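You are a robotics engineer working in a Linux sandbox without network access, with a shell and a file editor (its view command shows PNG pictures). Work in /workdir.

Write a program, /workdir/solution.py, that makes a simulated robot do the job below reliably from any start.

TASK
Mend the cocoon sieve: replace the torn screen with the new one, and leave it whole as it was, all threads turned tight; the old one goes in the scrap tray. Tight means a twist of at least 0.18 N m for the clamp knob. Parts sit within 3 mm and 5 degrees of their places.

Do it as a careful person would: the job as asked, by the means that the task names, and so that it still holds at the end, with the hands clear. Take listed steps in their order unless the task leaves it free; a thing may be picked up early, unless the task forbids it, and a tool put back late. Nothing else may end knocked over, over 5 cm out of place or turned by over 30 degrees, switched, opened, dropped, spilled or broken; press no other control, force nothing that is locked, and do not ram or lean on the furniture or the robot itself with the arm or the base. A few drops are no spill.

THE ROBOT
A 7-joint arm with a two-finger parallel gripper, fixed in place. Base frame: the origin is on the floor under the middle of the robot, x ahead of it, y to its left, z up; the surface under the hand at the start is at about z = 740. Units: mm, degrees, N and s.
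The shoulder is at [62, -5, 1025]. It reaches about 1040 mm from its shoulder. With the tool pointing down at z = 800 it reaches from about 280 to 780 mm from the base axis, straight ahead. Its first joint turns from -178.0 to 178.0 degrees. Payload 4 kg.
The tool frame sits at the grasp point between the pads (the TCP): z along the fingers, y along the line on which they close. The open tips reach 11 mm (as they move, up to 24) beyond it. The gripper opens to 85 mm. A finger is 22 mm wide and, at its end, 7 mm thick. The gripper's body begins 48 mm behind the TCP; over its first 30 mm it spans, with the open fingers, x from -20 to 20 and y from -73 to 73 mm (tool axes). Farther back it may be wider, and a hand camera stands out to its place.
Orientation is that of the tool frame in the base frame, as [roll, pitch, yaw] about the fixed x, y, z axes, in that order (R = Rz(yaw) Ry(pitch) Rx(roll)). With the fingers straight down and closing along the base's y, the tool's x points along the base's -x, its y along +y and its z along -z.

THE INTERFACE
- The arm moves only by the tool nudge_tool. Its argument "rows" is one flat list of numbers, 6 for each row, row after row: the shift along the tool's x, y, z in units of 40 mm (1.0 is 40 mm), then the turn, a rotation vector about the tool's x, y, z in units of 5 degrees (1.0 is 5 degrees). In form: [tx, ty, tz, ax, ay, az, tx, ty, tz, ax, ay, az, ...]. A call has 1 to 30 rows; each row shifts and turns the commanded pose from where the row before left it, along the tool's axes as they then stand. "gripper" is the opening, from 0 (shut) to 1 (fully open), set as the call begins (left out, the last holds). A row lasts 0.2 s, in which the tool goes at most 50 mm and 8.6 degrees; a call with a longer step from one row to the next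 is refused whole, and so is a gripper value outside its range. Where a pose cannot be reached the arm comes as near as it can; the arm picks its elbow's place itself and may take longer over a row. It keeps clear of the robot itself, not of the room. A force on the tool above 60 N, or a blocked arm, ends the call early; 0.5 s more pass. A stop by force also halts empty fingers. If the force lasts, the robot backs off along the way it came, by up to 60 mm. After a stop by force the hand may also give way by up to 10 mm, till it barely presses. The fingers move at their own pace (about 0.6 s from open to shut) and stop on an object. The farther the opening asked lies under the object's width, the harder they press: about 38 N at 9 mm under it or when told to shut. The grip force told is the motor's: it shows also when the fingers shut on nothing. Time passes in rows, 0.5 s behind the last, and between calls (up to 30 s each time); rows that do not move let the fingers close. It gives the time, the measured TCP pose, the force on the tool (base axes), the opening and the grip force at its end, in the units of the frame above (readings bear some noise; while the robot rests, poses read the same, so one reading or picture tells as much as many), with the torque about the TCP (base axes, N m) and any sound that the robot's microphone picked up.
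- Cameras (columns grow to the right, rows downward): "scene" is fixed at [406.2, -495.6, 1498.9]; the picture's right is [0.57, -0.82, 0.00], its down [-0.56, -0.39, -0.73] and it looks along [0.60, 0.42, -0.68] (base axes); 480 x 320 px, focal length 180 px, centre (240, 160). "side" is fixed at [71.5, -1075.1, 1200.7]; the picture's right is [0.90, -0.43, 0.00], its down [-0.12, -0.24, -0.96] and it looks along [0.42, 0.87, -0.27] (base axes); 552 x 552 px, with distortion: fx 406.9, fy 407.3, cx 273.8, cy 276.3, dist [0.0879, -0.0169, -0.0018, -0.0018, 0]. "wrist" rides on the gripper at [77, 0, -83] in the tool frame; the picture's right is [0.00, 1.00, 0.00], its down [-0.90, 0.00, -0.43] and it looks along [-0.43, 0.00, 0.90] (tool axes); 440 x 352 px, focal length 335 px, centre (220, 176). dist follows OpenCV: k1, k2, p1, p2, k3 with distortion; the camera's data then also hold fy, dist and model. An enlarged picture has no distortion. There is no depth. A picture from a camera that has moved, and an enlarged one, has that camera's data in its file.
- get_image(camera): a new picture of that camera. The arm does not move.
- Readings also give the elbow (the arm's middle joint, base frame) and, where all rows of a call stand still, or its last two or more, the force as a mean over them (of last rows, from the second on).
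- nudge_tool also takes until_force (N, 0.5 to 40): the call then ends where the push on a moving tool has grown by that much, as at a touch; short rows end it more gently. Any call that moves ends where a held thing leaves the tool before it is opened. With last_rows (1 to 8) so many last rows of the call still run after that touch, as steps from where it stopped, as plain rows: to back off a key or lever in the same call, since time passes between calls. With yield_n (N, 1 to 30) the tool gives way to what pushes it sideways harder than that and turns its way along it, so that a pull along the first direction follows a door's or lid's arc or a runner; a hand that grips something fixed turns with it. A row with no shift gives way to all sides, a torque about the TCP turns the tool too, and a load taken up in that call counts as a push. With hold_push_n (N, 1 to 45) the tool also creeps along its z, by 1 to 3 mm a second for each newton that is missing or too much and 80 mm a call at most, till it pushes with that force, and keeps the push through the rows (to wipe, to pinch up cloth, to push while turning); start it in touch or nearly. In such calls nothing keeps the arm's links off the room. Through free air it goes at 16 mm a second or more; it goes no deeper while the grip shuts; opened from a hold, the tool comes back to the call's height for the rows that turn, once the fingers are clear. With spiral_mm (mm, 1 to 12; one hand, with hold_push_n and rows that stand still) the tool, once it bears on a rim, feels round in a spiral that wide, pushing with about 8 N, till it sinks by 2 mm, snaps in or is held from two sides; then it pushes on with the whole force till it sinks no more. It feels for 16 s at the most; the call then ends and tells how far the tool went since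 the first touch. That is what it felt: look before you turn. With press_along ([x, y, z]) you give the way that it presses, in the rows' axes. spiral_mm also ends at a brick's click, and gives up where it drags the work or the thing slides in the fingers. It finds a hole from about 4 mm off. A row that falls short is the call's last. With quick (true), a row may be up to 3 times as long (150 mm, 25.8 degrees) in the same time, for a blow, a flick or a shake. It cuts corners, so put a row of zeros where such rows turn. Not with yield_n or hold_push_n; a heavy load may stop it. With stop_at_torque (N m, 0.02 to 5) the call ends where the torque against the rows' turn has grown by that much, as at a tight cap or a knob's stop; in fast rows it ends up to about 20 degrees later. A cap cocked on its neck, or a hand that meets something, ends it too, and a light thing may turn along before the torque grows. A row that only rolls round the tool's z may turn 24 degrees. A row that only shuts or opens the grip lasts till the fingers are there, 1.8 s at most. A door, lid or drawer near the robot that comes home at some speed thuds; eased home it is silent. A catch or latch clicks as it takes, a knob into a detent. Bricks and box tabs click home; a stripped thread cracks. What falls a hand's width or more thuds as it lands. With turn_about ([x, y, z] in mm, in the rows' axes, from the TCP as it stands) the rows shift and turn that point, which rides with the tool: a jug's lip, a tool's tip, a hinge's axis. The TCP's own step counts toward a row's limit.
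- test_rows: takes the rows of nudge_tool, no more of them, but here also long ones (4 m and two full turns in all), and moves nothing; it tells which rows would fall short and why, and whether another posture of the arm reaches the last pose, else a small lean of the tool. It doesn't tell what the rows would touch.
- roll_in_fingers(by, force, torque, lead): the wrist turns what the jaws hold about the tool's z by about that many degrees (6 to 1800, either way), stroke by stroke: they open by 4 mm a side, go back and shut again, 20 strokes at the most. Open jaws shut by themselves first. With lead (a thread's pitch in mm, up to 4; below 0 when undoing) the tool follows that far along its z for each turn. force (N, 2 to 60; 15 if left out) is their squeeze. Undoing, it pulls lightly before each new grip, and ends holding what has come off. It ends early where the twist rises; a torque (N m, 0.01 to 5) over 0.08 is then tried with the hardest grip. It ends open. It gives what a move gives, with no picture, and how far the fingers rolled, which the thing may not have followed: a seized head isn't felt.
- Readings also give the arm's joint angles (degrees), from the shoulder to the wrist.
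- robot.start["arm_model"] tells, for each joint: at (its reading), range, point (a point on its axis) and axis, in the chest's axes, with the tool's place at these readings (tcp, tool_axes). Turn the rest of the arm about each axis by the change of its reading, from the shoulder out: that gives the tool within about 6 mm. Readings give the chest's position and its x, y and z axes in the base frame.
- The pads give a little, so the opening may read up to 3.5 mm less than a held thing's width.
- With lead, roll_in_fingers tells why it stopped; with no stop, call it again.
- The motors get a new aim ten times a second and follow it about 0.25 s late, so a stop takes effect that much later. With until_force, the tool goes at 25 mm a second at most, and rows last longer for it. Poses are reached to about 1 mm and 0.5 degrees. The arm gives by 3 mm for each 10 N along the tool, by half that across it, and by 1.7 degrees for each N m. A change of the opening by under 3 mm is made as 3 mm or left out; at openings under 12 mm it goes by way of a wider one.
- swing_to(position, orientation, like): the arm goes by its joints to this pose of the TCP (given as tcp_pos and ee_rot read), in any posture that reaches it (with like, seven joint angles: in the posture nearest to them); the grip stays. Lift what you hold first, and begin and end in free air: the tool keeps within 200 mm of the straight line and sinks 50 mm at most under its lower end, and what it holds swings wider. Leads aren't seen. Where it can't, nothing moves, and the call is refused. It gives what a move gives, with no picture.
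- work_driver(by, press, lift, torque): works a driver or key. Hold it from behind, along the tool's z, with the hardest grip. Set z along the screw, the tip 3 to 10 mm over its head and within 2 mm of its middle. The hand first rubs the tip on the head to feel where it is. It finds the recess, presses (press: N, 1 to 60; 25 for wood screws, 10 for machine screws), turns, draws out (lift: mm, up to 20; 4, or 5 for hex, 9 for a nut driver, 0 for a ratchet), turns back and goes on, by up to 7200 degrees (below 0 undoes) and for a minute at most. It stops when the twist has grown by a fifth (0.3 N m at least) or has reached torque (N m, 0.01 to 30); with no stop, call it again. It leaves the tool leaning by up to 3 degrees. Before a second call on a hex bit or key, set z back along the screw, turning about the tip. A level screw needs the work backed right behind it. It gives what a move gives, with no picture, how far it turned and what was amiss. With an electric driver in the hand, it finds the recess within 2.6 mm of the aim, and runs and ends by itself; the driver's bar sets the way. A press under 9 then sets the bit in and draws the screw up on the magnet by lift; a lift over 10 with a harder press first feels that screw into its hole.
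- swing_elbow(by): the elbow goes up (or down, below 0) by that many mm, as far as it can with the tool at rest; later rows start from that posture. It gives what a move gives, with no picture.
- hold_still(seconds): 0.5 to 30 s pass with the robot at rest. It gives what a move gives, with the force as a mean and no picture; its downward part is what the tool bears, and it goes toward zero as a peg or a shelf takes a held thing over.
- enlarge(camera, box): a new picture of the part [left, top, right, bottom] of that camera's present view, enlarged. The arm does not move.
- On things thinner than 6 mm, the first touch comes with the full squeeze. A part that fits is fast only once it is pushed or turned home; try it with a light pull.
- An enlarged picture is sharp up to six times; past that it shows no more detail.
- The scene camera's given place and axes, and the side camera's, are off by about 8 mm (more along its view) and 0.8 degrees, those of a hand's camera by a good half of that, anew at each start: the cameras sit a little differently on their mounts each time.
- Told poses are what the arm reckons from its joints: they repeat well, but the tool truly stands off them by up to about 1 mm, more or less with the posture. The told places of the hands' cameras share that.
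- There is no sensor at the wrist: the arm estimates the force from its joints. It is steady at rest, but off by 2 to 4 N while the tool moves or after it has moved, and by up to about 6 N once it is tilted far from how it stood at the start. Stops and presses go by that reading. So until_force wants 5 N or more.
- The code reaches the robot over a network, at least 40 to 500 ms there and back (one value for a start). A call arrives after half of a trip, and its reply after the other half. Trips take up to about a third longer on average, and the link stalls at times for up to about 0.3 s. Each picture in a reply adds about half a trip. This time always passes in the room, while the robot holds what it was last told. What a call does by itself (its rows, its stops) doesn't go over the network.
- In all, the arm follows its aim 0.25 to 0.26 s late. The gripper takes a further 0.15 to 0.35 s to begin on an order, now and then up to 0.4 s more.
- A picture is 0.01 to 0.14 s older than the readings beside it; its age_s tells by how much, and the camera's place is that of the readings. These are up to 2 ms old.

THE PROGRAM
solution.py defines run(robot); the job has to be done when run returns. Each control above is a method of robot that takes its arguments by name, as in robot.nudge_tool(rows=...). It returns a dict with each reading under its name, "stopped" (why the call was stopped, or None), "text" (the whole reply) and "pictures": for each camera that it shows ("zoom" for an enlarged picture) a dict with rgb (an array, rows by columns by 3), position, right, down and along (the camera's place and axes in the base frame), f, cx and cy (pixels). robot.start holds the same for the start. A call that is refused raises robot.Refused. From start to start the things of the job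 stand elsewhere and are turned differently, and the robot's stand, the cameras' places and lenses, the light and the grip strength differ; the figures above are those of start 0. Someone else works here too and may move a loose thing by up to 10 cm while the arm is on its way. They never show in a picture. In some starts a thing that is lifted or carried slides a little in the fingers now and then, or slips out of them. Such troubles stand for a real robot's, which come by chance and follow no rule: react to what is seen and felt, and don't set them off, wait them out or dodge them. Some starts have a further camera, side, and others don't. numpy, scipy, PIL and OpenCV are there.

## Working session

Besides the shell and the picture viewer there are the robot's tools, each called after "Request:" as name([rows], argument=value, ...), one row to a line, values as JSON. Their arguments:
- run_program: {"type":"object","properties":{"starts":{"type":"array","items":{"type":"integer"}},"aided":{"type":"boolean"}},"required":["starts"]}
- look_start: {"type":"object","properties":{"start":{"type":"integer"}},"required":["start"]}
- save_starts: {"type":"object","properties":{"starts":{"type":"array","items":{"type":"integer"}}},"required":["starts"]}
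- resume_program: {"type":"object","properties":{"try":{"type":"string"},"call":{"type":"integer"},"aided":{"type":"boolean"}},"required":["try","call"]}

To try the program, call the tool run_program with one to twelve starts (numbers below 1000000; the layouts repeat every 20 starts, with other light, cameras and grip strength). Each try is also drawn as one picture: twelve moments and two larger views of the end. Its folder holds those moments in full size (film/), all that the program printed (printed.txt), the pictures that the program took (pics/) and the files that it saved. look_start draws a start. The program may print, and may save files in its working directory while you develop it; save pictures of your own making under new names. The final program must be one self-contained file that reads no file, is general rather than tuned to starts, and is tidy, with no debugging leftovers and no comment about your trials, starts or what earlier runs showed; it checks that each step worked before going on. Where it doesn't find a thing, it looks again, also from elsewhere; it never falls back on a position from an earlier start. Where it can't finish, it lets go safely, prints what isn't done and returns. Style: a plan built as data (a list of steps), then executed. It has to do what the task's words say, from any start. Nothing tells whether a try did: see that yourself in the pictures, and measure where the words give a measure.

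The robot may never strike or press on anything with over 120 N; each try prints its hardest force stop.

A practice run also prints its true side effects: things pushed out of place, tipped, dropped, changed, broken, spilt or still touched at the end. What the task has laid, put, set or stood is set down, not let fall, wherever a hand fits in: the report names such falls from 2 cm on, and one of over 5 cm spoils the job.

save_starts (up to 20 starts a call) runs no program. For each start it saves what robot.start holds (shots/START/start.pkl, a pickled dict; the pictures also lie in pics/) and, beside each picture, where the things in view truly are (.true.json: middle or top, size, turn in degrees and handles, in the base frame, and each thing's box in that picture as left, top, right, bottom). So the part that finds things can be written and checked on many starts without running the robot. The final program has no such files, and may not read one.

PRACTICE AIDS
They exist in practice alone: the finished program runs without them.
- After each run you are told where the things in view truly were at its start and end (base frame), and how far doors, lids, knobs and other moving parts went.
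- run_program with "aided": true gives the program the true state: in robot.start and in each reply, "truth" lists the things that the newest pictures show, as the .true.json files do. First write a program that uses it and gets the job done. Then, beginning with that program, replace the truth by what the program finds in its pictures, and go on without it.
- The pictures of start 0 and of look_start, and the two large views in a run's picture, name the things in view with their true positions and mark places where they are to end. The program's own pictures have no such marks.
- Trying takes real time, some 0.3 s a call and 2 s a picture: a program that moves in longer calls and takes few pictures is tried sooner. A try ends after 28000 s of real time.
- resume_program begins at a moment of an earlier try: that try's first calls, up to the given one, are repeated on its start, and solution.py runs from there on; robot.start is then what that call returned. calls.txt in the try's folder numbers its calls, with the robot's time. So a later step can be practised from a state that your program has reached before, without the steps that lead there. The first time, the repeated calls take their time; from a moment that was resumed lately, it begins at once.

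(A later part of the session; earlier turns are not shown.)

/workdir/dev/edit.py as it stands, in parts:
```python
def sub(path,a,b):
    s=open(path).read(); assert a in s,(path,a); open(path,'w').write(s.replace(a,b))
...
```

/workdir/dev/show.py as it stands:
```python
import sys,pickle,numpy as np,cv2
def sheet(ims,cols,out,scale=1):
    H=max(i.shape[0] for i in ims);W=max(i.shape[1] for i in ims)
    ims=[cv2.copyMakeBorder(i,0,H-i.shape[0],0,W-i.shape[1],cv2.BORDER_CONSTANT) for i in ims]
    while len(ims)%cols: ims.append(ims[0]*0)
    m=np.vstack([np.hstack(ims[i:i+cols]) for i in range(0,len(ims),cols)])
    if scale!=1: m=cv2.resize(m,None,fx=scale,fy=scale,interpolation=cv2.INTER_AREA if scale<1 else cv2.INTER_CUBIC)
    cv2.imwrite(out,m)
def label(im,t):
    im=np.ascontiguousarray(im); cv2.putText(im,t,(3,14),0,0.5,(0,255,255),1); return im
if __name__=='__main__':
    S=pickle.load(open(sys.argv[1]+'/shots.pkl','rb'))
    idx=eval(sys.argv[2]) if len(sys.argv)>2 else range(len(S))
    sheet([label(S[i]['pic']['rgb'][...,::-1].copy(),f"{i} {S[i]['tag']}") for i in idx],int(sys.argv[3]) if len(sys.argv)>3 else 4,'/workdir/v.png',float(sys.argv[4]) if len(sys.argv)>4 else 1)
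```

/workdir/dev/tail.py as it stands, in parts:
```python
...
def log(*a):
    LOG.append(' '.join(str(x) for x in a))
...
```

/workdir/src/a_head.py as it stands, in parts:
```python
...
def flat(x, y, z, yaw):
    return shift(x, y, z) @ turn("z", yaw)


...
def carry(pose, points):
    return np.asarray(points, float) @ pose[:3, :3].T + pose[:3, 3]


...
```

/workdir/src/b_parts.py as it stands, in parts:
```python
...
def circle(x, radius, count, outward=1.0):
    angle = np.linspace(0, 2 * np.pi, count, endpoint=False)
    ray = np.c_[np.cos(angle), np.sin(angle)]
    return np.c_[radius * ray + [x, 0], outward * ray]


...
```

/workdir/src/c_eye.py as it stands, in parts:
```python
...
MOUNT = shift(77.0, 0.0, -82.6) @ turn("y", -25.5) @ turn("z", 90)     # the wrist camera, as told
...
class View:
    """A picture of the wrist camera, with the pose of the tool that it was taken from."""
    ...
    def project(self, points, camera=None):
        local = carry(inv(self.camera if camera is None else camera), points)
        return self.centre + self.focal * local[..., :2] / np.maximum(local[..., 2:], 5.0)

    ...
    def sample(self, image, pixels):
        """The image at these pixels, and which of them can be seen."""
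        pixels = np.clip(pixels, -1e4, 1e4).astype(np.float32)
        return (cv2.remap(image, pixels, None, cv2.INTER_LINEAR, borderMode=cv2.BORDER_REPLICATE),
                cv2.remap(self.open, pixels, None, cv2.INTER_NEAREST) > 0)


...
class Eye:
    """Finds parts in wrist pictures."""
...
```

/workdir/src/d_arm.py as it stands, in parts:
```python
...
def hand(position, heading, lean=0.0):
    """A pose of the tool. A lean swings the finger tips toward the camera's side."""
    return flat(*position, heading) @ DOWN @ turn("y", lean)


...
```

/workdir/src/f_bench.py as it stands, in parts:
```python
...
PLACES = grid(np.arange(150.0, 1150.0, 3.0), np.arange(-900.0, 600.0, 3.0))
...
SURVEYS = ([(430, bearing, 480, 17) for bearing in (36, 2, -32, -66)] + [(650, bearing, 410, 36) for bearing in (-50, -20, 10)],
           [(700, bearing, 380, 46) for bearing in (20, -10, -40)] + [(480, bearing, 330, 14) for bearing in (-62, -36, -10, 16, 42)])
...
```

```bash
cd /workdir; cat src/g_job.py; cat dev/tail.py dev/x2.py
```

```text
# ---------------------------------------------------------------- the job

PITCH, THREAD, STROKE = 1.0, 7.0, 320.0     # a knob's pitch and the length that it runs on its stud; one turn of the wrist
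KNOB_OPENING = 40.0
TIGHT = 0.3                                 # N m
UPRIGHT, LEANS = (0,), (0, 20, 40, 55, 65)
TRIES = 4


class Job(Bench):
    """The steps of the repair. Each takes up the work from wherever a mishap left it."""

    # ---- gripping and letting go

    def close_on(self, tool, grasp, part):
        """From above a part, reach down and grip it."""
        self.arm.go(shift(0, 0, 20) @ tool, step=25)
        if self.arm.feel(tool) > 3:
            raise Trouble(f"the fingers met something on the way to the {part.name}")
        if abs(self.arm.grip(0) - grasp.thickness) > 4:
            raise Trouble(f"the fingers missed the {part.name}")

    def take(self, part, grasp):
        """Go to a part, see where it is and grip it."""
        if grasp is None:
            raise Trouble(f"the {part.name} is out of reach")
        self.travel(shift(0, 0, 70) @ self.place_of(part) @ grasp.tool, gripper=grasp.opening / 85)
        tool = self.locate(part) @ grasp.tool
        self.close_on(tool, grasp, part)
        self.held, self.grasp = part, grasp
        self.in_hand = shift(*carry(inv(self.arm.pose), tool[:3, 3]) * [1, 0, 1]) @ inv(grasp.tool)

    def lift(self, height):
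        part = self.held
        if self.arm.feel(shift(0, 0, height) @ self.arm.pose, step=5, force=8):
            raise Trouble(f"the {part.name} does not lift")
        if part in self.fitted:
            self.fitted.remove(part)
        self.loose.pop(part, None)

    def check_hold(self):
        """See how the held part sits in the fingers. Returns how far it has slid up or down."""
        part, view = self.held, self.look()
        give = np.array([4, 0.3, 0.1, 0, 0, 0] if part in KNOBS else [4, 0.3, 3, 0.02, 0.1, 0.1])
        pose, agreement = self.eye.fit(part, [view], view.tool @ self.in_hand, give, (16, 8, 4, 2, 1.5))
        self.in_hand = inv(view.tool) @ pose
        return agreement

    def let_go(self):
        self.arm.grip(self.grasp.opening)
        self.held = None
        self.arm.go(shift(0, 0, 30) @ self.arm.pose, step=15)

    def set_down(self, pose):
        """Lower the held part to this pose, till what is under it takes its weight."""
        part, tool = self.held, pose @ inv(self.in_hand)
        self.travel(shift(0, 0, 45) @ tool)
        if self.arm.feel(shift(0, 0, 3) @ tool, step=5) > 8:
            raise Trouble(f"something is in the way of the {part.name}")
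        self.arm.feel(shift(0, 0, -1.5) @ tool, step=1, force=5)
        self.loose[part] = pose
        self.let_go()
        self.travel(shift(0, 0, 70) @ tool)
        self.locate(part)

    def park(self):
        self.set_down(self.find_room(self.held, self.grasp, self.arm.pose @ self.in_hand))

    def pick_up(self, part, leans, *goals):
        """Take a part from the table, in a grasp that will also do at its goal."""
        self.take(part, self.best_grasp(grasps_of(part, leans), self.loose[part], *goals)[0])
        self.lift(30)

    def fetch(self, part):
        """Move a part to where the upright hand can take it, unless it lies so already."""
        if self.best_grasp(grasps_of(part), self.loose[part], self.seat(part))[0] is None:
            self.pick_up(part, LEANS)
            self.park()

    # ---- the sieve as a whole

    def slide_sieve(self, way):
        """Draw the closed sieve along the table."""
        if np.any([footprint(shift(*share * way) @ self.pan, PAN.half, -10) & self.taken(self.loose)
                   for share in np.linspace(0.25, 1, 4)]):
            raise Trouble("something lies in the sieve's way")
        before = self.pan[:3, 3]
        self.take(FRAME, self.best_grasp(wall_grasps(), self.seat(FRAME))[0])
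        self.held = None
        try:
            self.arm.go(shift(*way) @ self.arm.pose, step=5, until_force=25)
        finally:
            self.note(FRAME, self.arm.pose @ self.in_hand)
            self.let_go()
        self.travel(shift(0, 0, 40) @ self.arm.pose)
        self.locate(FRAME)
        self.drawn = self.drawn + self.pan[:3, 3] - before

    def draw_in(self):
        """Draw the sieve nearer if the hand cannot stand upright over both knobs."""
        inward = self.arm.point(-1, self.arm.polar(self.pan[:3, 3])[1], 0) - self.arm.point(0, 0, 0)
        length = next(length for length in range(0, 500, 10) if all(
            self.arm.spare_reach(shift(*length * inward) @ self.seat(knob) @ knob_grasp(0).tool) > 40 for knob in KNOBS))
        if length:
            self.slide_sieve(length * inward)

    def push_back(self):
        if norm(self.drawn) > 15:
            self.slide_sieve(-self.drawn)

    # ---- knobs

    def over_knob(self, knob, roll):
        """The tool's pose that grips a knob which is screwed home, with the wrist rolled so far."""
        seat = self.seat(knob)
        return seat @ knob_grasp(self.arm.polar(seat[:3, 3])[1] + roll - yaw_of(seat)).tool

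    def gauge(self, knob, roll):
        """See a knob on its stud from two sides. Returns the tool's pose that grips it, and its height over its seat."""
        views, seat = [], self.seat(knob)
        for one in (roll - 180 * np.sign(roll), roll):
            self.travel(shift(0, 0, 54) @ self.over_knob(knob, one), gripper=(2 * KNOB_R + 16) / 85)
            views.append(self.look())
        first = self.sight(knob, views[-1:], shift(0, 0, THREAD / 2) @ seat, give=LEVEL * [1, 1, 10, 0, 0, 0])
        pose, agreement = self.eye.fit(knob, views, seat if first is None else first, np.array([5, 5, 5, 0, 0, 0]), (14, 7, 3, 1.5))
        if agreement < 0.5:
            raise Trouble(f"the {knob.name} is not where it should be")
        offset = pose[:3, 3] - seat[:3, 3]
        return shift(*offset) @ self.over_knob(knob, roll), offset[2]

    def spin(self, angle, **options):
        """Turn the gripped knob stroke by stroke, following its thread. Returns why it stopped early, if it did."""
        count = int(np.ceil(abs(angle) / STROKE))
        for stroke in range(count):
            if stroke:
                self.arm.grip(KNOB_OPENING)
                self.arm.roll(-angle / count)
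                self.arm.grip(0)
            if stopped := self.arm.roll(angle / count, PITCH * angle / count / 360, **options):
                return stopped
        return None

    def unscrew(self, knob):
        """Undo a knob till it is seen to have run off its thread, and lay it on the table."""
        if knob in self.loose:
            return
        self.grasp = knob_grasp(0)
        for _ in range(TRIES):
            tool, rise = self.gauge(knob, -STROKE / 2)
            self.close_on(tool, self.grasp, knob)
            free = rise > THREAD - 1
            self.spin(-360 * max(THREAD + 0.7 * free - rise, 0.5) / PITCH)
            if free:
                break
            self.let_go()
        else:
            raise Trouble(f"the {knob.name} does not unscrew")
        self.held, self.in_hand = knob, inv(self.grasp.tool)
        self.lift(15)
        self.park()

    def screw_on(self, knob):
        if knob not in self.fitted:
            self.fetch(knob)
            self.pick_up(knob, UPRIGHT)
            top, tool = self.seat(FRAME), self.over_knob(knob, STROKE / 2)
            self.travel(hand(top[:3, 3] + [0, 0, 115], heading_of(tool)) @ shift(-8))
            self.locate(FRAME)
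            self.check_hold()
            tool = self.over_knob(knob, STROKE / 2) @ inv(self.in_hand @ self.grasp.tool)
            self.slip_on(tool, STUD_TOP - seat_height(FRAME), THREAD)
            self.fitted.append(knob)
            self.held = None
            self.spin(2 * STROKE)
            self.let_go()

    # ---- screens

    def slip_on(self, tool, tips, rest=0.0):
        """Lower the held part over the studs. It meets their tips and comes to rest so far above the tool's pose."""
        self.travel(shift(0, 0, tips + 12) @ tool)
        for height in (8, 5, 2.5):
            self.arm.go(shift(0, 0, tips + height) @ tool)
        if self.arm.feel(shift(0, 0, max(tips - 8, rest - 1)) @ tool, step=1.5, force=6) > 3:
            raise Trouble(f"the {self.held.name} does not go over the studs")
        if self.arm.feel(shift(0, 0, rest - 1.5) @ tool, step=4, force=8) > 4:
            raise Trouble(f"the {self.held.name} sticks on the studs")

    def take_off(self, part):
        self.take(part, self.best_grasp(wall_grasps(), self.seat(part))[0])
        self.lift(STUD_TOP + part.height - seat_height(part) + 8)

    def remove(self, part):
        """Lift the frame or a screen off the studs and lay it on the table."""
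        if part in self.fitted:
            self.take_off(part)
            self.park()

    def scrap(self, part):
        """Lay a screen in the scrap tray."""
        def place(end=0):
            return self.loose[TRAY] @ flat(0, 0, TRAY_FLOOR + part.height - TRAY.height, end)

        if part in self.fitted:
            self.take_off(part)
            if min(self.strain(place(end), self.grasp) for end in (0, 180)) == np.inf:
                self.park()
        if not self.held:
            if np.all(abs(carry(inv(place()), self.loose[part][:3, 3])[:2]) < 30):
                return
            self.pick_up(part, LEANS, same_way(place(), self.loose[part]))
        end = min((0, 180), key=lambda end: self.strain(place(end), self.grasp))
        self.travel(shift(0, 0, CLEAR - 35) @ place(end) @ self.grasp.tool @ shift(60))
        self.locate(TRAY)
        self.set_down(place(end))

    def put_on(self, part):
        """Lower a screen or the frame over the studs onto the sieve."""
        if part not in self.fitted:
            self.fetch(part)
            self.pick_up(part, UPRIGHT, self.seat(part))
            beside = shift(5, 125 * np.sign(self.in_hand[1, 3]))
            self.travel(self.arm.raised(self.seat(part) @ self.grasp.tool @ beside, self.table + CLEAR))
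            self.check_hold()
            self.locate(self.top)
            self.slip_on(self.seat(part) @ inv(self.in_hand), STUD_TOP + part.height - seat_height(part))
            self.fitted.append(part)
            self.let_go()
        self.travel(shift(0, 0, 70) @ self.seat(part) @ self.grasp.tool)
        self.locate(part)


PLAN = [
    (Job.survey,), (Job.touch_table,), (Job.calibrate,), (Job.draw_in,), (Job.fetch, NEW),
    (Job.unscrew, KNOBS[0]), (Job.unscrew, KNOBS[1]),
    (Job.remove, FRAME), (Job.remove, YELLOW), (Job.remove, GREEN), (Job.scrap, TORN),
    (Job.put_on, NEW), (Job.put_on, GREEN), (Job.put_on, YELLOW), (Job.put_on, FRAME),
    (Job.screw_on, KNOBS[0]), (Job.screw_on, KNOBS[1]), (Job.push_back,),
]

# ================= development harness
import pickle, time as _time, traceback, base64, zlib, sys as _sys
np.set_printoptions(precision=2, suppress=True, linewidth=250)
PARTS = {p.name: p for p in (FRAME, YELLOW, GREEN, TORN, NEW, TRAY, PAN, KNOB_PAIR, *KNOBS)}
class _P(pickle.Pickler):
    def persistent_id(s, o):
        return o.name if isinstance(o, Part) else ('G', o.tool.tolist(), float(o.thickness), float(o.lean)) if isinstance(o, Grasp) else None
class _U(pickle.Unpickler):
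    def persistent_load(s, n): return PARTS[n] if isinstance(n, str) else Grasp(np.array(n[1]), *n[2:])
def _dump(o):
    import io; f = io.BytesIO(); _P(f).dump(o); return zlib.compress(f.getvalue())
def _load(b):
    import io; return _U(io.BytesIO(zlib.decompress(b))).load()
LOG = []
def log(*a):
    LOG.append(' '.join(str(x) for x in a))
def _callers():
    f = _sys._getframe(2); out = []
    while f:
        if isinstance(f.f_locals.get('self'), Job) and f.f_code.co_name not in ('g', 'attempt'): out.append(f.f_code.co_name)
        f = f.f_back
    return '<'.join(out[:4])
class Spy:
    def __init__(s, robot):
        s._r = robot; s.start = robot.start; s.Refused = robot.Refused; s.n = 0; s.meta = []; s.truth = {}; s.job = None
    def __getattr__(s, name):
        def call(**kw):
            r = getattr(s._r, name)(**kw); s.n += 1
            k = dict(kw)
            if 'rows' in k:
                rows = np.reshape(k.pop('rows'), (-1, 6)); k['n'] = len(rows); k['sum'] = (rows.sum(0) * [40, 40, 40, 5, 5, 5]).round(1).tolist()
            if 'gripper' in k: k['gripper'] = round(float(k['gripper']) * 85)
            k = {a: (round(float(b), 2) if isinstance(b, (float, np.floating)) else b) for a, b in k.items()}
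            if r.get('pictures'):
                j = s.job
                s.meta.append(dict(n=s.n, tag=_callers(), kw=kw, opening=j.arm.opening, truth=r.get('truth'), held=j.held.name if j.held else None, in_hand=j.in_hand, pan=j.pan, table=j.table, mount=j.eye.mount, colour=j.eye.table_colour, stack=[p.name for p in j.fitted], loose={p.name: v for p, v in j.loose.items()}))
                tr = []
                for t in r.get('truth') or []:
                    if 'centre' in t and any(w in t['name'] for w in ('screen', 'clamp', 'pan', 'tray')):
                        v = (t['name'], *t['centre'], t['yaw'], t.get('tilt'))
                        if v not in s.truth: s.truth[v] = 1; tr.append(' '.join(str(x) for x in v))
                log(f'#{s.n} pic{len(s.meta) - 1}', _callers(), k if name != 'get_image' else '', ('TRUTH ' + '; '.join(tr)) if tr else '')
            elif 'tcp_pos' in r:
                extra = [x[:160] for x in r['text'].split('\n') if not x.startswith(('time', 'tcp_pos', 'ee_rot', 'force:', 'moment', 'width', 'grasp_f', 'joint', 'elbow', 'chest', 'mean force', 'stopped in row'))]
                log(f'#{s.n} t{r["time"]}', _callers(), name if name != 'nudge_tool' else '', k, r['tcp_pos'], r['ee_rot'], 'F', r['force'], 'M', r['moment'], 'w', r['width'], 'J', [round(x) for x in r['joint angles']], ('STOP ' + r['stopped'][:90]) if r['stopped'] else '', extra or '')
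            else: log(f'#{s.n}', name, k, r['text'][:300])
            return r
        return call
def _wrap(cls, name, fmt):
    f = getattr(cls, name)
    def g(self, *a, **k):
        r = f(self, *a, **k); log('     ', name, fmt(self, a, r)); return r
    g.__name__ = name
    setattr(cls, name, g)
def _pp(p): return 'None' if p is None else f'{p[:3, 3]} yaw {yaw_of(p):.2f} tilt {change_of(inv(flat(0, 0, 0, yaw_of(p))) @ p)[3:5]}'
_wrap(Eye, 'fit', lambda s, a, r: f'{a[0].name} {_pp(r[0])} q {r[1]:.2f}')
_wrap(Eye, 'spot', lambda s, a, r: f'{a[0].name} {_pp(r[0])} s {r[1]:.2f}')
_wrap(Eye, 'calibrate', lambda s, a, r: f'{_pp(r)} mount {change_of(inv(MOUNT) @ s.mount)}')
_wrap(Job, 'check_hold', lambda s, a, r: f'slid {change_of(s.grasp.tool @ s.in_hand)}' if s.held else '')
_wrap(Job, 'gauge', lambda s, a, r: f'rise {r[1]:.2f}')
_go = Arm.try_go
def _tg(self, *goals, **k):
    r = _go(self, *goals, **k); e = self.pose[:3, 3] - goals[-1][:3, 3]
    if 'slip_on' in _callers2(): log('      err', e, change_of(self.pose @ inv(goals[-1]))[3:])
    return r
def _callers2():
    f = _sys._getframe(1); out = []
    while f: out.append(f.f_code.co_name); f = f.f_back
    return out
Arm.try_go = _tg
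SKIP = ('robot', 'arm', 'eye', 'survey_views')
def _state(job): return _dump(({k: v for k, v in vars(job).items() if k not in SKIP}, vars(job.eye)))
def _finish(spy, states):
    open('log.txt', 'w').write('\n'.join(LOG) + '\n')
    pickle.dump(dict(meta=spy.meta, states=states), open('meta.pkl', 'wb'))
def run(robot):
    if 'arm_model' not in robot.start: robot.start['arm_model'] = ARM_MODEL
    spy = Spy(robot); job = spy.job = Job(spy); states = {}; first = 0
    if RESUME:
        first, blob = RESUME; a, b = _load(base64.b64decode(blob)); vars(job).update(a); vars(job.eye).update(b)
    try:
        if 'experiment' in globals(): return experiment(job, first)
        for i, (step, *args) in enumerate(PLAN):
            if i < first: continue
            if i >= LAST: break
            states[i] = (spy.n, _state(job)); log(f'==== step {i} after call {spy.n}', step.__name__, [getattr(a, 'name', a) for a in args])
            if hasattr(job, 'attempt'): job.attempt(step, *args)
            else: step(job, *args)
            states[i + 1] = (spy.n, _state(job))
            if 'after' in globals(): after(job, i)
        print('DONE')
    except Exception as e:
        log(traceback.format_exc()); print('FAILED', repr(e)[:200])
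    finally:
        _finish(spy, states)
def after(job,i):
    step,*args=PLAN[i]
    if step.__name__=='screw_on':
        knob=args[0]
        tool,rise=job.gauge(knob,STROKE/2)
        job.close_on(tool,knob_grasp(0),knob)
        job.spin(360*(rise-1.3),stop_at_torque=0.2)
        job.let_go()
        tool,rise=job.gauge(knob,STROKE/2)
        job.close_on(tool,knob_grasp(0),knob)
        if rise>0.7:
            job.spin(360*(rise-0.65),stop_at_torque=0.2); job.arm.grip(40); job.arm.roll(-360*(rise-0.65)); job.arm.grip(0)
        if knob is KNOBS[0]:
            for k in range(2):
                st=job.arm.roll(300,0.8,per_row=5,stop_at_torque=0.15)
                if st: break
                job.arm.grip(40); job.arm.roll(-300); job.arm.grip(0)
            job.arm.call('hold_still',seconds=0.5); job.look()
            for k in range(6):
                job.arm.roll(3,0)
                if abs(job.arm.reading['moment'][2])>0.5: break
            job.look()
        else:
            job.arm.call('roll_in_fingers',by=500,torque=0.3,lead=1.0,force=20); job.look()
            job.arm.call('roll_in_fingers',by=60,torque=0.3,lead=1.0,force=20); job.look()
        job.let_go()
        job.gauge(knob,STROKE/2)
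```

```bash
cd /workdir; cut -c1-330 runs/009_start21/log.txt | tail -22; echo; grep -v '^#' runs/010_start30/log.txt | cut -c1-200 | head -20; grep TRUTH runs/010_start30/log.txt | cut -c1-500 | head -4; cat dev/mock.py dev/pics.py dev/build.py dev/edit.py
```

```text
#6 pic2 look<sweep<survey  
#7 t13.3 travel<sweep<survey  {'gripper': 85, 'n': 7, 'sum': [-10.9, 254.2, -3.7, -9.9, 0.1, 32.6]} [313.6, -345.3, 1219.9] [179.9, -17.5, -53.8] F [-1.0, 1.1, -0.8] M [-0.26, -0.25, 0.17] w 85.1 J [-175, -18, -91, 72, -26, 91, 23]  ['out of reach, approached as far as the arm can: row 5 (row 5: joint 1 at its end (1 is at the s
Traceback (most recent call last):
  File "solution.py", line 1098, in run
    else: step(job, *args)
          ~~~~^^^^^^^^^^^^
  File "solution.py", line 650, in survey
    views += self.sweep(stations)
             ~~~~~~~~~~^^^^^^^^^^
  File "solution.py", line 641, in sweep
    self.travel(hand(self.arm.point(distance, bearing, self.table + height), bearing, lean), gripper=1.0)
    ~~~~~~~~~~~^^^^^^^^^^^^^^^^^^^^^^^^^^^^^^^^^^^^^^^^^^^^^^^^^^^^^^^^^^^^^^^^^^^^^^^^^^^^^^^^^^^^^^^^^^
  File "solution.py", line 611, in travel
    self.arm.travel(self.arm.raised(goal, 0), self.table + CLEAR, **options)
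    ~~~~~~~~~~~~~~~^^^^^^^^^^^^^^^^^^^^^^^^^^^^^^^^^^^^^^^^^^^^^^^^^^^^^^^^^
  File "solution.py", line 486, in travel
    self.go(*needed, goal, **options)
    ~~~~~~~^^^^^^^^^^^^^^^^^^^^^^^^^^
  File "solution.py", line 465, in go
    raise Trouble("the arm fell short of its goal")
<run_path>.Trouble: the arm fell short of its goal


==== step 0 after call 0 survey []
      spot sieve [ 567. -249.  881.] yaw 162.00 tilt [0. 0.] s 0.43
      spot new screen [ 624. -531.  762.] yaw 96.00 tilt [0. 0.] s 0.84
      spot scrap tray [618.  54. 775.] yaw 81.00 tilt [0. 0.] s 0.89
      spot sieve [ 567. -249.  881.] yaw 162.00 tilt [0. 0.] s 0.40
      spot new screen [ 621. -531.  762.] yaw 96.00 tilt [0. 0.] s 0.83
      spot scrap tray [618.  54. 775.] yaw 81.00 tilt [0. 0.] s 0.91
Traceback (most recent call last):
  File "solution.py", line 1098, in run
    else: step(job, *args)
          ~~~~^^^^^^^^^^^^
  File "solution.py", line 673, in survey
    raise Trouble("not found: " + ", ".join(missing))
<run_path>.Trouble: not found: sieve

#2 pic0 look<sweep<survey  TRUTH sieve pan 544.0 -287.0 809.0 135.0 0; new screen 625.0 -535.0 751.0 -85.0 0; green screen 544.0 -287.0 817.0 135.0 0; yellow screen 544.0 -287.0 839.0 135.0 0; clamp frame 544.0 -287.0 858.0 135.0 0; clamp knob 609.0 -353.0 873.0 135.0 0; clamp knob 478.0 -221.0 873.0 135.0 0; torn screen 544.0 -287.0 795.0 135.0 0
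#14 pic6 look<sweep<survey  TRUTH scrap tray 618.0 53.0 757.0 -100.0 0
from pics import *
import pics
START=pickle.load(open('/workdir/shots/0/start.pkl','rb'))
class Mock:
    def __init__(s,run):
        s.start=dict(START);s.T=turn('xyz',START['ee_rot']);s.T[:3,3]=START['tcp_pos'];s.w=85.;s.rows=0;s.q7=136.8;s.min_spare=1e9
        s.files=sorted(glob.glob(f'/workdir/runs/{run}/pics/*_wrist.png'))[1:];s.k=0
    def nudge_tool(s,rows,gripper=None,**kw):
        for r in np.reshape(rows,(-1,6)):
            c=r*[40,40,40,5,5,5]; assert norm(c[:3])<=50 and (norm(c[3:])<=8.6 or (norm(c[3:5])==0 and abs(c[5])<=24)),c
            a=s.arm.wrist_roll(s.T); s.T=s.T@nudged(c); s.q7+=wrap(s.arm.wrist_roll(s.T)-a); s.rows+=1
            sp=s.arm.spare_reach(s.T); s.min_spare=min(s.min_spare,sp); assert abs(s.q7)<185,s.q7
        if gripper is not None: s.w=gripper*85
        return dict(tcp_pos=s.T[:3,3].copy(),ee_rot=Rotation.from_matrix(s.T[:3,:3]).as_euler('xyz',degrees=True),width=s.w,stopped=None,**{'joint angles':[0]*6+[s.q7]})
    def get_image(s,camera):
        f=s.files[s.k];s.k+=1;d=json.load(open(f[:-4]+'.json'));d['rgb']=cv2.imread(f)[...,::-1];return dict(pictures=dict(wrist=d))
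class J(Job):
    rise={}
    def locate(s,part): return s.place_of(part)
    def check_hold(s): pass
    def close_on(s,tool,grasp,part):
        s.arm.go(tool); s.arm.grip(grasp.thickness); s.ev.append(f'{part.name[:6]}:L{grasp.lean:.0f}{"g" if grasp.thickness==32 else ""},sp{s.arm.spare_reach(tool):.0f},r{s.arm.wrist_roll(tool):.0f}')
    def gauge(s,knob,roll):
        s.travel(shift(0,0,54)@s.over_knob(knob,roll));r=s.rise.get(knob,0);s.rise[knob]=7;return shift(0,0,r)@s.over_knob(knob,roll),r
    def sweep(s,st):
        s.robot.k=0;s.arm.grip(85);return [s.look() for _ in range(min(6,len(s.robot.files)))]
    def touch_table(s): pass
    def calibrate(s): pass
    def find_room(s,part,*a):
        t=time.time();p=Job.find_room(s,part,*a);s.placed.append((part,p));s.cpu=max(s.cpu,time.time()-t);return p
def one(run):
    m=Mock(run);j=J(m);m.arm=j.arm;j.ev=[];j.placed=[];j.rise={};j.cpu=0;dr=0;pan=np.eye(4)
    try:
        for step,*a in PLAN:
            getattr(j,step.__name__)(*a)
            if step.__name__=='draw_in': dr=norm(j.drawn);pan=j.pan
        r='ok'
    except Trouble as e: r=str(e)
    print(run,r,'drawn',round(dr),'rows',m.rows,'minspare',round(m.min_spare),'cpu',round(j.cpu,1),' '.join(e for e in j.ev if 'first' not in e and 'second' not in e))
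    im=np.dstack([j.bare*90]*3).astype(np.uint8)
    for part,p in j.placed+[(PAN,pan),(TRAY,j.loose[TRAY])]:
        if p is None: continue
        c=carry(p,[[x*part.half[0],y*part.half[1],0] for x,y in((1,1),(1,-1),(-1,-1),(-1,1))])
        col={NEW:(255,100,0),GREEN:(0,255,0),YELLOW:(0,255,255),FRAME:(255,255,255),PAN:(255,0,255),TRAY:(120,160,160)}.get(part,(0,0,255))
        cv2.polylines(im,[np.c_[(c[:,1]+900)/3,(c[:,0]-150)/3].astype(np.int32)],True,col,1)
    return label(im[::-1,::-1][40:,40:460].copy(),run)
if __name__=='__main__':
    runs=sys.argv[1:] or [r.split('/')[-1] for r in sorted(glob.glob('/workdir/runs/006*')+glob.glob('/workdir/runs/008_start[059]'))]
    sheet([one(r) for r in runs],4,'/workdir/v.png')
import sys,glob,json,pickle,numpy as np,cv2,time
sys.path.insert(0,'/workdir/dev')
from show import sheet,label
exec(''.join(open(f).read() for f in sorted(glob.glob('/workdir/src/*.py'))))
np.set_printoptions(precision=2,suppress=True,linewidth=200)
class Run:
    def __init__(s,run):
        s.M=pickle.load(open(f'/workdir/runs/{run}/meta.pkl','rb'))['meta']
        f=sorted(glob.glob(f'/workdir/runs/{run}/pics/*.png'),key=lambda x:int(x.split('/')[-1].split('_')[0]))
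        s.files=f[-len(s.M):] if s.M else []
    def bgr(s,i): return cv2.imread(s.files[i])
    def pic(s,i):
        d=json.load(open(s.files[i][:-4]+'.json')); d['rgb']=s.bgr(i)[...,::-1]; return d
    def view(s,i,eye=None):
        m=s.M[i]
        if eye is None: eye=Eye(); eye.mount=m['mount']; eye.table_colour=m['colour']
        return View(eye,s.pic(i),m['opening'])
def draw(view,part,pose,k=2,tracer=None,span=3):
    im=cv2.resize(view.rgb[...,::-1].astype(np.uint8),None,fx=k,fy=k,interpolation=cv2.INTER_CUBIC)
    im[cv2.resize(view.open,None,fx=k,fy=k,interpolation=cv2.INTER_NEAREST)==0,2]=90
    e=(tracer or trace_part)(view,part,pose,span)
    for p in view.project(carry(pose,e.points)): cv2.circle(im,tuple(int(v) for v in (p+.5)*k),1,(255,0,255),-1)
    for p,m in zip(e.pixels,e.misses(pose)):
        cv2.circle(im,tuple(int(v) for v in (p+.5)*k),1,(0,255,0) if abs(m)<.5 else (0,0,255),-1)
    return im
PARTS = {p.name: p for p in (FRAME, YELLOW, GREEN, TORN, NEW, TRAY, PAN, KNOB_PAIR, *KNOBS)}
if __name__=='__main__':
    ims=[]
    for a in sys.argv[3:]:
        r,idx=a.split(':');R=Run(r)
        ims+=[label(R.bgr(i),f"{r[4:]} {i} {R.M[i]['tag'][:30]}") for i in eval('['+idx+']')]
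    sheet(ims,int(sys.argv[1]),'/workdir/v.png',float(sys.argv[2]))
import sys,glob,pickle,base64,argparse
ap=argparse.ArgumentParser();ap.add_argument('--resume');ap.add_argument('--step',type=int);ap.add_argument('--last',type=int,default=999);ap.add_argument('--extra');ap.add_argument('--final',action='store_true')
a=ap.parse_args()
src=''.join(open(f).read() for f in sorted(glob.glob('/workdir/src/*.py')))
if not a.final:
    res=None
    if a.resume:
        n,blob=pickle.load(open(f'/workdir/runs/{a.resume}/meta.pkl','rb'))['states'][a.step]
        res=(a.step,base64.b64encode(blob).decode());print('resume at call (within that try)',n)
    am=pickle.load(open('/workdir/shots/0/start.pkl','rb'))['arm_model']
    import numpy as np; src+='\nARM_MODEL='+repr({k:np.asarray(v).tolist() for k,v in am.items()})
    src+=f'\nRESUME={res!r}\nLAST={a.last}\n'+open('/workdir/dev/tail.py').read()
    if a.extra: src+=open(a.extra).read()
open('/workdir/solution.py','w').write(src);compile(src,'solution.py','exec')

def sub(path,a,b):
    s=open(path).read(); assert a in s,(path,a); open(path,'w').write(s.replace(a,b))
def between(path,a,b,new):
    s=open(path).read(); i=s.index(a); j=s.index(b,i) if b else len(s); open(path,'w').write(s[:i]+new+s[j:])
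H,P,C,A,G,B,J=['/workdir/src/'+f+'.py' for f in 'a_head b_parts c_eye d_arm e_grasp f_bench g_job'.split()]
```

```bash
cd /workdir; cut -c1-420 runs/009_start21/log.txt | head -9; grep -h 'J \[' runs/009_start*/log.txt runs/010_start*/log.txt | grep '^#1 ' | sed 's/.*J \[/[/' | cut -c1-60; python3 - <<'E'
import pickle
for i in range(20):
    s=pickle.load(open(f'shots/{i}/start.pkl','rb')); print(i,s['tcp_pos'],s['joint angles'],s['elbow'])
print(s['arm_model'])
E
```

```text
==== step 0 after call 0 survey []
#1 t6.3 travel<sweep<survey  {'gripper': 85, 'n': 28, 'sum': [-134.8, -73.5, -94.1, 31.6, 17.1, -212.8]} [408.1, 252.9, 1220.1] [-179.8, -17.0, 36.0] F [0.0, -0.8, -0.7] M [0.02, -0.09, -0.01] w 85.1 J [-108, -7, -132, 71, -9, 87, 10]  
#2 pic0 look<sweep<survey  TRUTH sieve pan 663.0 -157.0 809.0 173.0 0; new screen 738.0 -347.0 751.0 -85.0 0; green screen 663.0 -157.0 817.0 173.0 0; yellow screen 663.0 -157.0 839.0 173.0 0; clamp frame 663.0 -157.0 858.0 173.0 0; clamp knob 755.0 -169.0 873.0 173.0 0; clamp knob 570.0 -145.0 873.0 173.0 0; torn screen 663.0 -157.0 795.0 173.0 0
#3 t8.8 travel<sweep<survey  {'gripper': 85, 'n': 7, 'sum': [-10.7, 255.0, -3.7, -10.1, 0.1, 32.5]} [489.1, 14.8, 1220.8] [179.8, -17.1, 2.1] F [1.9, 0.2, -2.6] M [0.02, 0.01, -0.03] w 85.1 J [-131, -10, -117, 71, -13, 88, 13]  
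#4 pic1 look<sweep<survey  
#5 t11.2 travel<sweep<survey  {'gripper': 85, 'n': 7, 'sum': [-10.2, 254.6, -1.8, -9.8, -0.2, 32.6]} [424.5, -228.7, 1219.7] [-180.0, -16.9, -31.9] F [1.5, 1.1, -2.8] M [-0.39, 0.13, -0.28] w 85.1 J [-159, -13, -105, 71, -18, 90, 18]  
#6 pic2 look<sweep<survey  
#7 t13.3 travel<sweep<survey  {'gripper': 85, 'n': 7, 'sum': [-10.9, 254.2, -3.7, -9.9, 0.1, 32.6]} [313.6, -345.3, 1219.9] [179.9, -17.5, -53.8] F [-1.0, 1.1, -0.8] M [-0.26, -0.25, 0.17] w 85.1 J [-175, -18, -91, 72, -26, 91, 23]  ['out of reach, approached as far as the arm can: row 5 (row 5: joint 1 at its end (1 is at the shoulder); short by 19.0 mm and 3.0 degrees)']
Traceback (most recent call last):
[49, 4, 15, 72, -2, 86, 1]  
[-108, -7, -132, 71, -9, 87, 10]  
[11, 6, -29, 72, 4, 86, -3]  
[-7, 9, -53, 71, 10, 87, -7]  
[16, 6, -23, 72, 2, 86, -2]  
[24, 5, -13, 72, 2, 86, -1]  
[35, 5, 0, 72, 0, 86, 0]  
[74, 4, 43, 74, -4, 86, 4]  
[46, 4, 11, 73, -1, 86, 1]  
[13, 6, -26, 72, 4, 86, -3]  
[18, 5, -21, 72, 3, 86, -2]  
[11, 6, -29, 72, 4, 86, -3]  
[-4, 8, -48, 71, 8, 87, -6]  
[44, 4, 10, 72, -1, 86, 1]  
[-10, 10, -57, 71, 11, 87, -8]  
[0, 7, -43, 71, 7, 87, -5]  
[2, 7, -40, 72, 6, 86, -5]  
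[14, 6, -25, 72, 3, 86, -2]  
[-14, 11, -64, 71, 14, 87, -10]  
[33, 4, -4, 72, 0, 86, 0]  
0 [377.9, 261.7, 1082.4] [27.5, 14.6, -15.7, 83.4, 4.0, 82.6, 136.8] [154.9, 43.0, 1432.1]
1 [459.9, 3.6, 1079.7] [55.1, 34.9, 95.7, 88.1, -34.8, 94.8, -141.4] [210.9, 193.9, 1365.9]
2 [158.1, -341.6, 1135.3] [-73.9, 5.6, 0.3, 84.2, -0.1, 90.2, -105.7] [66.1, -41.0, 1444.2]
3 [499.9, -169.1, 1045.7] [4.5, 25.4, 40.8, 79.0, -16.5, 81.6, -144.1] [243.9, 7.9, 1403.2]
4 [451.2, 89.7, 1059.9] [-32.2, 25.6, -67.8, 87.8, 23.8, 82.6, 143.4] [204.0, -102.1, 1407.0]
5 [448.3, 102.4, 1077.3] [-29.5, 24.1, -66.1, 85.0, 22.0, 85.0, 143.5] [200.1, -90.1, 1411.0]
6 [436.8, 144.2, 1053.5] [-16.9, 20.8, -53.2, 88.5, 16.9, 79.1, 142.3] [196.0, -49.9, 1420.1]
7 [469.2, 274.2, 1065.9] [23.2, 26.4, -17.7, 69.8, 7.8, 84.8, 140.2] [233.0, 68.0, 1402.0]
8 [277.8, -253.7, 1138.8] [-47.7, 2.7, 2.0, 86.7, -0.1, 90.6, -130.3] [68.9, -17.9, 1445.1]
9 [237.6, 290.9, 1113.5] [57.2, 3.8, -1.2, 90.1, 0.1, 86.2, 121.5] [80.2, 21.0, 1445.1]
10 [317.0, -326.6, 1125.9] [-37.0, 14.0, 20.5, 76.2, -4.9, 90.6, -123.1] [140.2, -66.8, 1432.3]
11 [177.2, -387.1, 1119.2] [-54.0, 12.6, 25.6, 79.7, -5.5, 89.0, -101.0] [111.0, -79.9, 1434.9]
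12 [474.6, 265.0, 1054.2] [21.2, 26.7, -18.7, 71.7, 8.3, 82.9, 140.9] [236.9, 62.9, 1402.0]
13 [481.9, -250.8, 1048.7] [-10.2, 27.2, 34.6, 74.2, -15.2, 83.1, -136.4] [251.0, -41.1, 1397.1]
14 [188.5, -419.2, 1038.9] [-72.5, 18.5, 0.8, 85.4, -0.3, 76.1, -106.6] [95.2, -128.9, 1424.1]
15 [451.7, -85.7, 1086.4] [13.6, 13.0, 33.9, 86.0, -7.2, 83.2, -159.6] [156.9, 17.0, 1433.9]
16 [437.1, -322.6, 1090.3] [-26.0, 26.3, 25.8, 66.0, -11.2, 90.0, -130.5] [226.9, -88.0, 1401.1]
17 [363.5, 224.2, 1144.1] [34.6, 8.7, -2.1, 79.0, 0.4, 92.4, 143.3] [115.2, 32.1, 1440.9]
18 [448.6, 101.0, 1096.2] [-27.1, 21.5, -61.0, 82.0, 18.7, 87.3, 147.0] [189.0, -76.0, 1418.0]
19 [304.4, -290.5, 1098.7] [-48.7, 9.1, 1.8, 86.8, -0.3, 84.2, -129.5] [99.8, -54.1, 1440.0]
{'at': [-48.68, 9.08, 1.78, 86.75, -0.3, 84.16, -129.54], 'range': [[-175.0, 175.0], [-126.0, 126.0], [-175.0, 175.0], [2.0, 145.0], [-175.0, 175.0], [-117.0, 117.0], [-175.0, 175.0]], 'point': [[60.0, 0.0, -128.4], [56.0, -3.5, 0.0], [73.1, -32.7, 207.7], [100.0, -53.6, 415.5], [236.9, -209.4, 394.2], [304.1, -290.6, 383.5], [304.2, -290.5, 216.0]], 'axis': [[0.0, 0.0, 1.0], [0.751, 0.6603, 0.0], [-0.1043, 0.1186, -0.9875], [0.7709, 0.6369, -0.0049], [-0.6332, 0.7673, 0.1017], [0.7713, 0.6365, 0.0003], [-0.0003, -0.0002, 1.0]], 'slides': [False, False, False, False, False, False, False], 'tcp': [304.3, -290.4, 74.0], 'tool_axes': [[-1.0, 0.0001, -0.0003], [0.0001, 1.0, 0.0002], [0.0003, 0.0002, -1.0]]}
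```

```bash
cd /workdir; python3 dev/pics.py 4 0.8 010_start30:0,1,2,3,4,5,6,8
```

```text
(no output)
```

View /workdir/v.png

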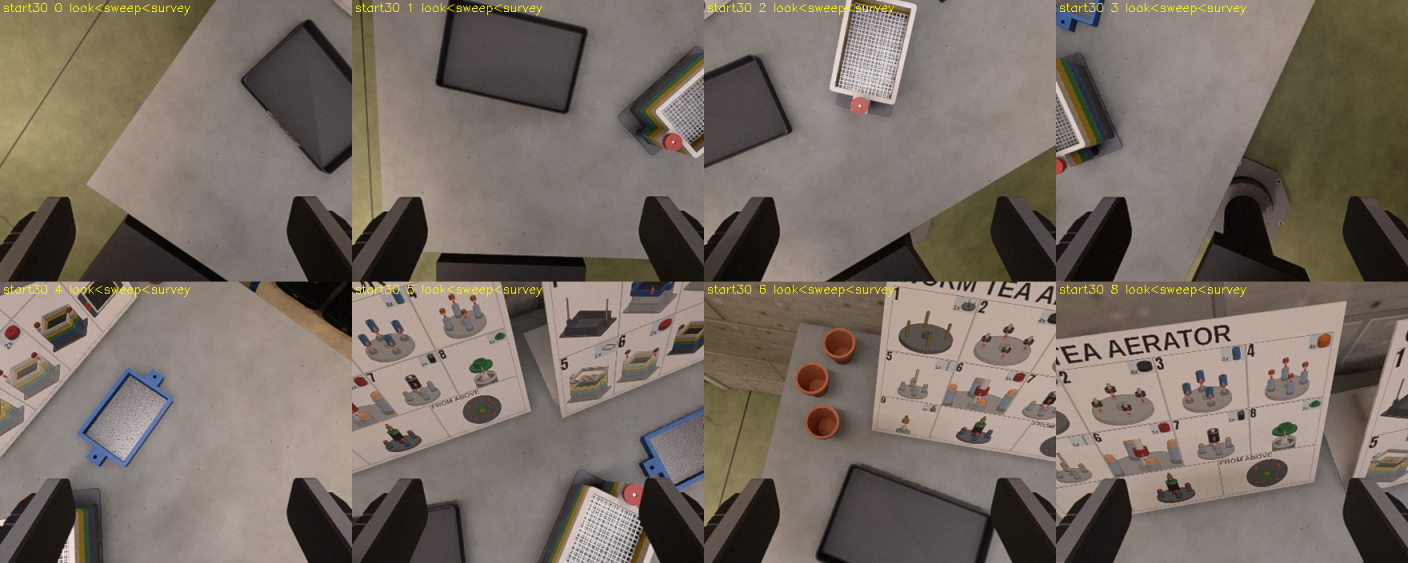

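```bash
cd /workdir; python3 - <<'E'
import glob,re,numpy as np
for f in sorted(glob.glob('runs/00[678]*/log.txt')):
    J=np.array([eval(m) for m in re.findall(r' J (\[[^\]]*\])',open(f).read())])
    if len(J)>20: print(f[5:17],len(J),'J3',J[::max(1,len(J)//25),2].tolist(),'minJ2',J[:,1].min())
E
cat > dev/cov.py <<'E'
from pics import *
def cover(stations,h):
    eye=Eye();views=[]
    for d,b,z,l in stations:
        T=hand(carry(flat(60,0,740+z,b),[d,0,0]),b,l);C=T@MOUNT
        views.append(View(eye,dict(rgb=np.zeros((352,440,3)),f=335,cx=220,cy=176,position=C[:3,3],right=C[:3,0],down=C[:3,1],along=C[:3,2]),85))
    pts=np.dstack([PLACES,np.full(PLACES.shape[:2],740+h)])
    return sum(v.sample(v.rgb[...,0],v.project(pts))[1].astype(int) for v in views)
def show(sets):
    ims=[]
    for st in sets:
        for h in (0,141):
            im=np.dstack([np.minimum(cover(st,h)*70,255)]*3).astype(np.uint8)
            for i in range(20):
                for t in json.load(open(f'/workdir/shots/{i}/pics/000_scene.true.json')):
                    if isinstance(t,dict) and 'centre' in t and (t['name']=='clamp knob' if h else t['name']=='new screen'):
                        cv2.circle(im,(int((t['centre'][1]+900)/3),int((t['centre'][0]-150)/3)),3,(0,0,255),-1)
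            ims.append(im[::-1,::-1].copy())
    sheet(ims,2,'/workdir/v.png')
if __name__=='__main__': show([SURVEYS[0],SURVEYS[1]])
E
ls shots/0/pics; head -c 600 shots/0/pics/*scene*true.json; cd dev; python3 cov.py
```

```text
007_start0/l 52 J3 [2, 40, 32, 5, 3, 18, 4, 53, 50, -86, 94, -83, 96, -85, 90, -83, 93, -86, 96, -91, 96, -91, 96, -93, 91, -92] minJ2 -1
007_start5/l 52 J3 [-38, 5, -13, -11, -10, -1, -38, 30, 29, -78, 78, -72, 76, -79, 74, -73, 74, -75, 77, -75, 75, -71, 79, -78, 78, -71] minJ2 0
008_start0/l 153 J3 [2, 5, 8, -85, 88, -91, 96, -84, 97, -58, -24, -103, 85, -93, 90, -91, -35, -36, -35, -40, -48, -45, -51, -44, -51, -46] minJ2 -2
008_start18/ 153 J3 [-35, -13, -22, -89, 86, -84, 91, -83, 90, -61, -5, -82, 85, -90, 91, -85, -52, -27, -22, -25, -27, -34, -33, -34, -32, -31] minJ2 0
008_start5/l 59 J3 [-39, 6, -14, -11, -10, -1, -38, 30, 29, -80, 81, -74, 79, -79, 72, -70, 72, -70, 72, -70, 80, -75, 73, -77, 78, -71, -49, -47, -49, 3] minJ2 0
008_start9/l 154 J3 [17, 19, 12, -75, 81, -83, 79, -77, 83, -69, -16, -88, 99, -98, 96, -90, -34, -62, -70, -61, -71, -49, -66, -53, -66, -22] minJ2 -2
000_scene.json
000_scene.png
000_scene.true.json
000_side.json
000_side.png
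000_side.true.json
000_wrist.json
000_wrist.png
000_wrist.true.json
{"time_s": 0.0, "things": [{"name": "sieve pan", "centre": [373.0, 46.0, 809.0], "size": [214.0, 118.0, 138.0], "yaw": -151.0, "tilt": 0, "foot_top_z": [740.0, 878.0], "box": [91, 224, 152, 281]}, {"name": "new screen", "centre": [642.0, -361.0, 751.0], "size": [208.0, 110.0, 22.0], "yaw": -86.0, "tilt": 0, "foot_top_z": [740.0, 762.0], "box": [224, 229, 274, 277]}, {"name": "green screen", "centre": [373.0, 46.0, 817.0], "size": [208.0, 110.0, 22.0], "yaw": -151.0, "tilt": 0, "foot_top_z": [806.0, 828.0], "box": [94, 215, 143, 273]}, {"name": "yellow screen", "centre": [373.0, 46.0, 839.0], "
```

```bash
cd /workdir/dev; python3 - <<'E'
from edit import *
sub('cov.py',"json.load(open(f'/workdir/shots/{i}/pics/000_scene.true.json'))","json.load(open(f'/workdir/shots/{i}/pics/000_scene.true.json'))['things']")
sub('cov.py',"show([SURVEYS[0],SURVEYS[1]])","show([SURVEYS[0],[(430, b, 480, 17) for b in (36, 2, -32, -66)] + [(560, b, 470, 29) for b in (-58,-32, -6, 20)],[(450, b, 490, 21) for b in (38, 12, -14,-40, -66)] + [(620, b, 440, 32) for b in (-53,-27,-1,25)]])")
E
python3 cov.py
```

```text
(no output)
```

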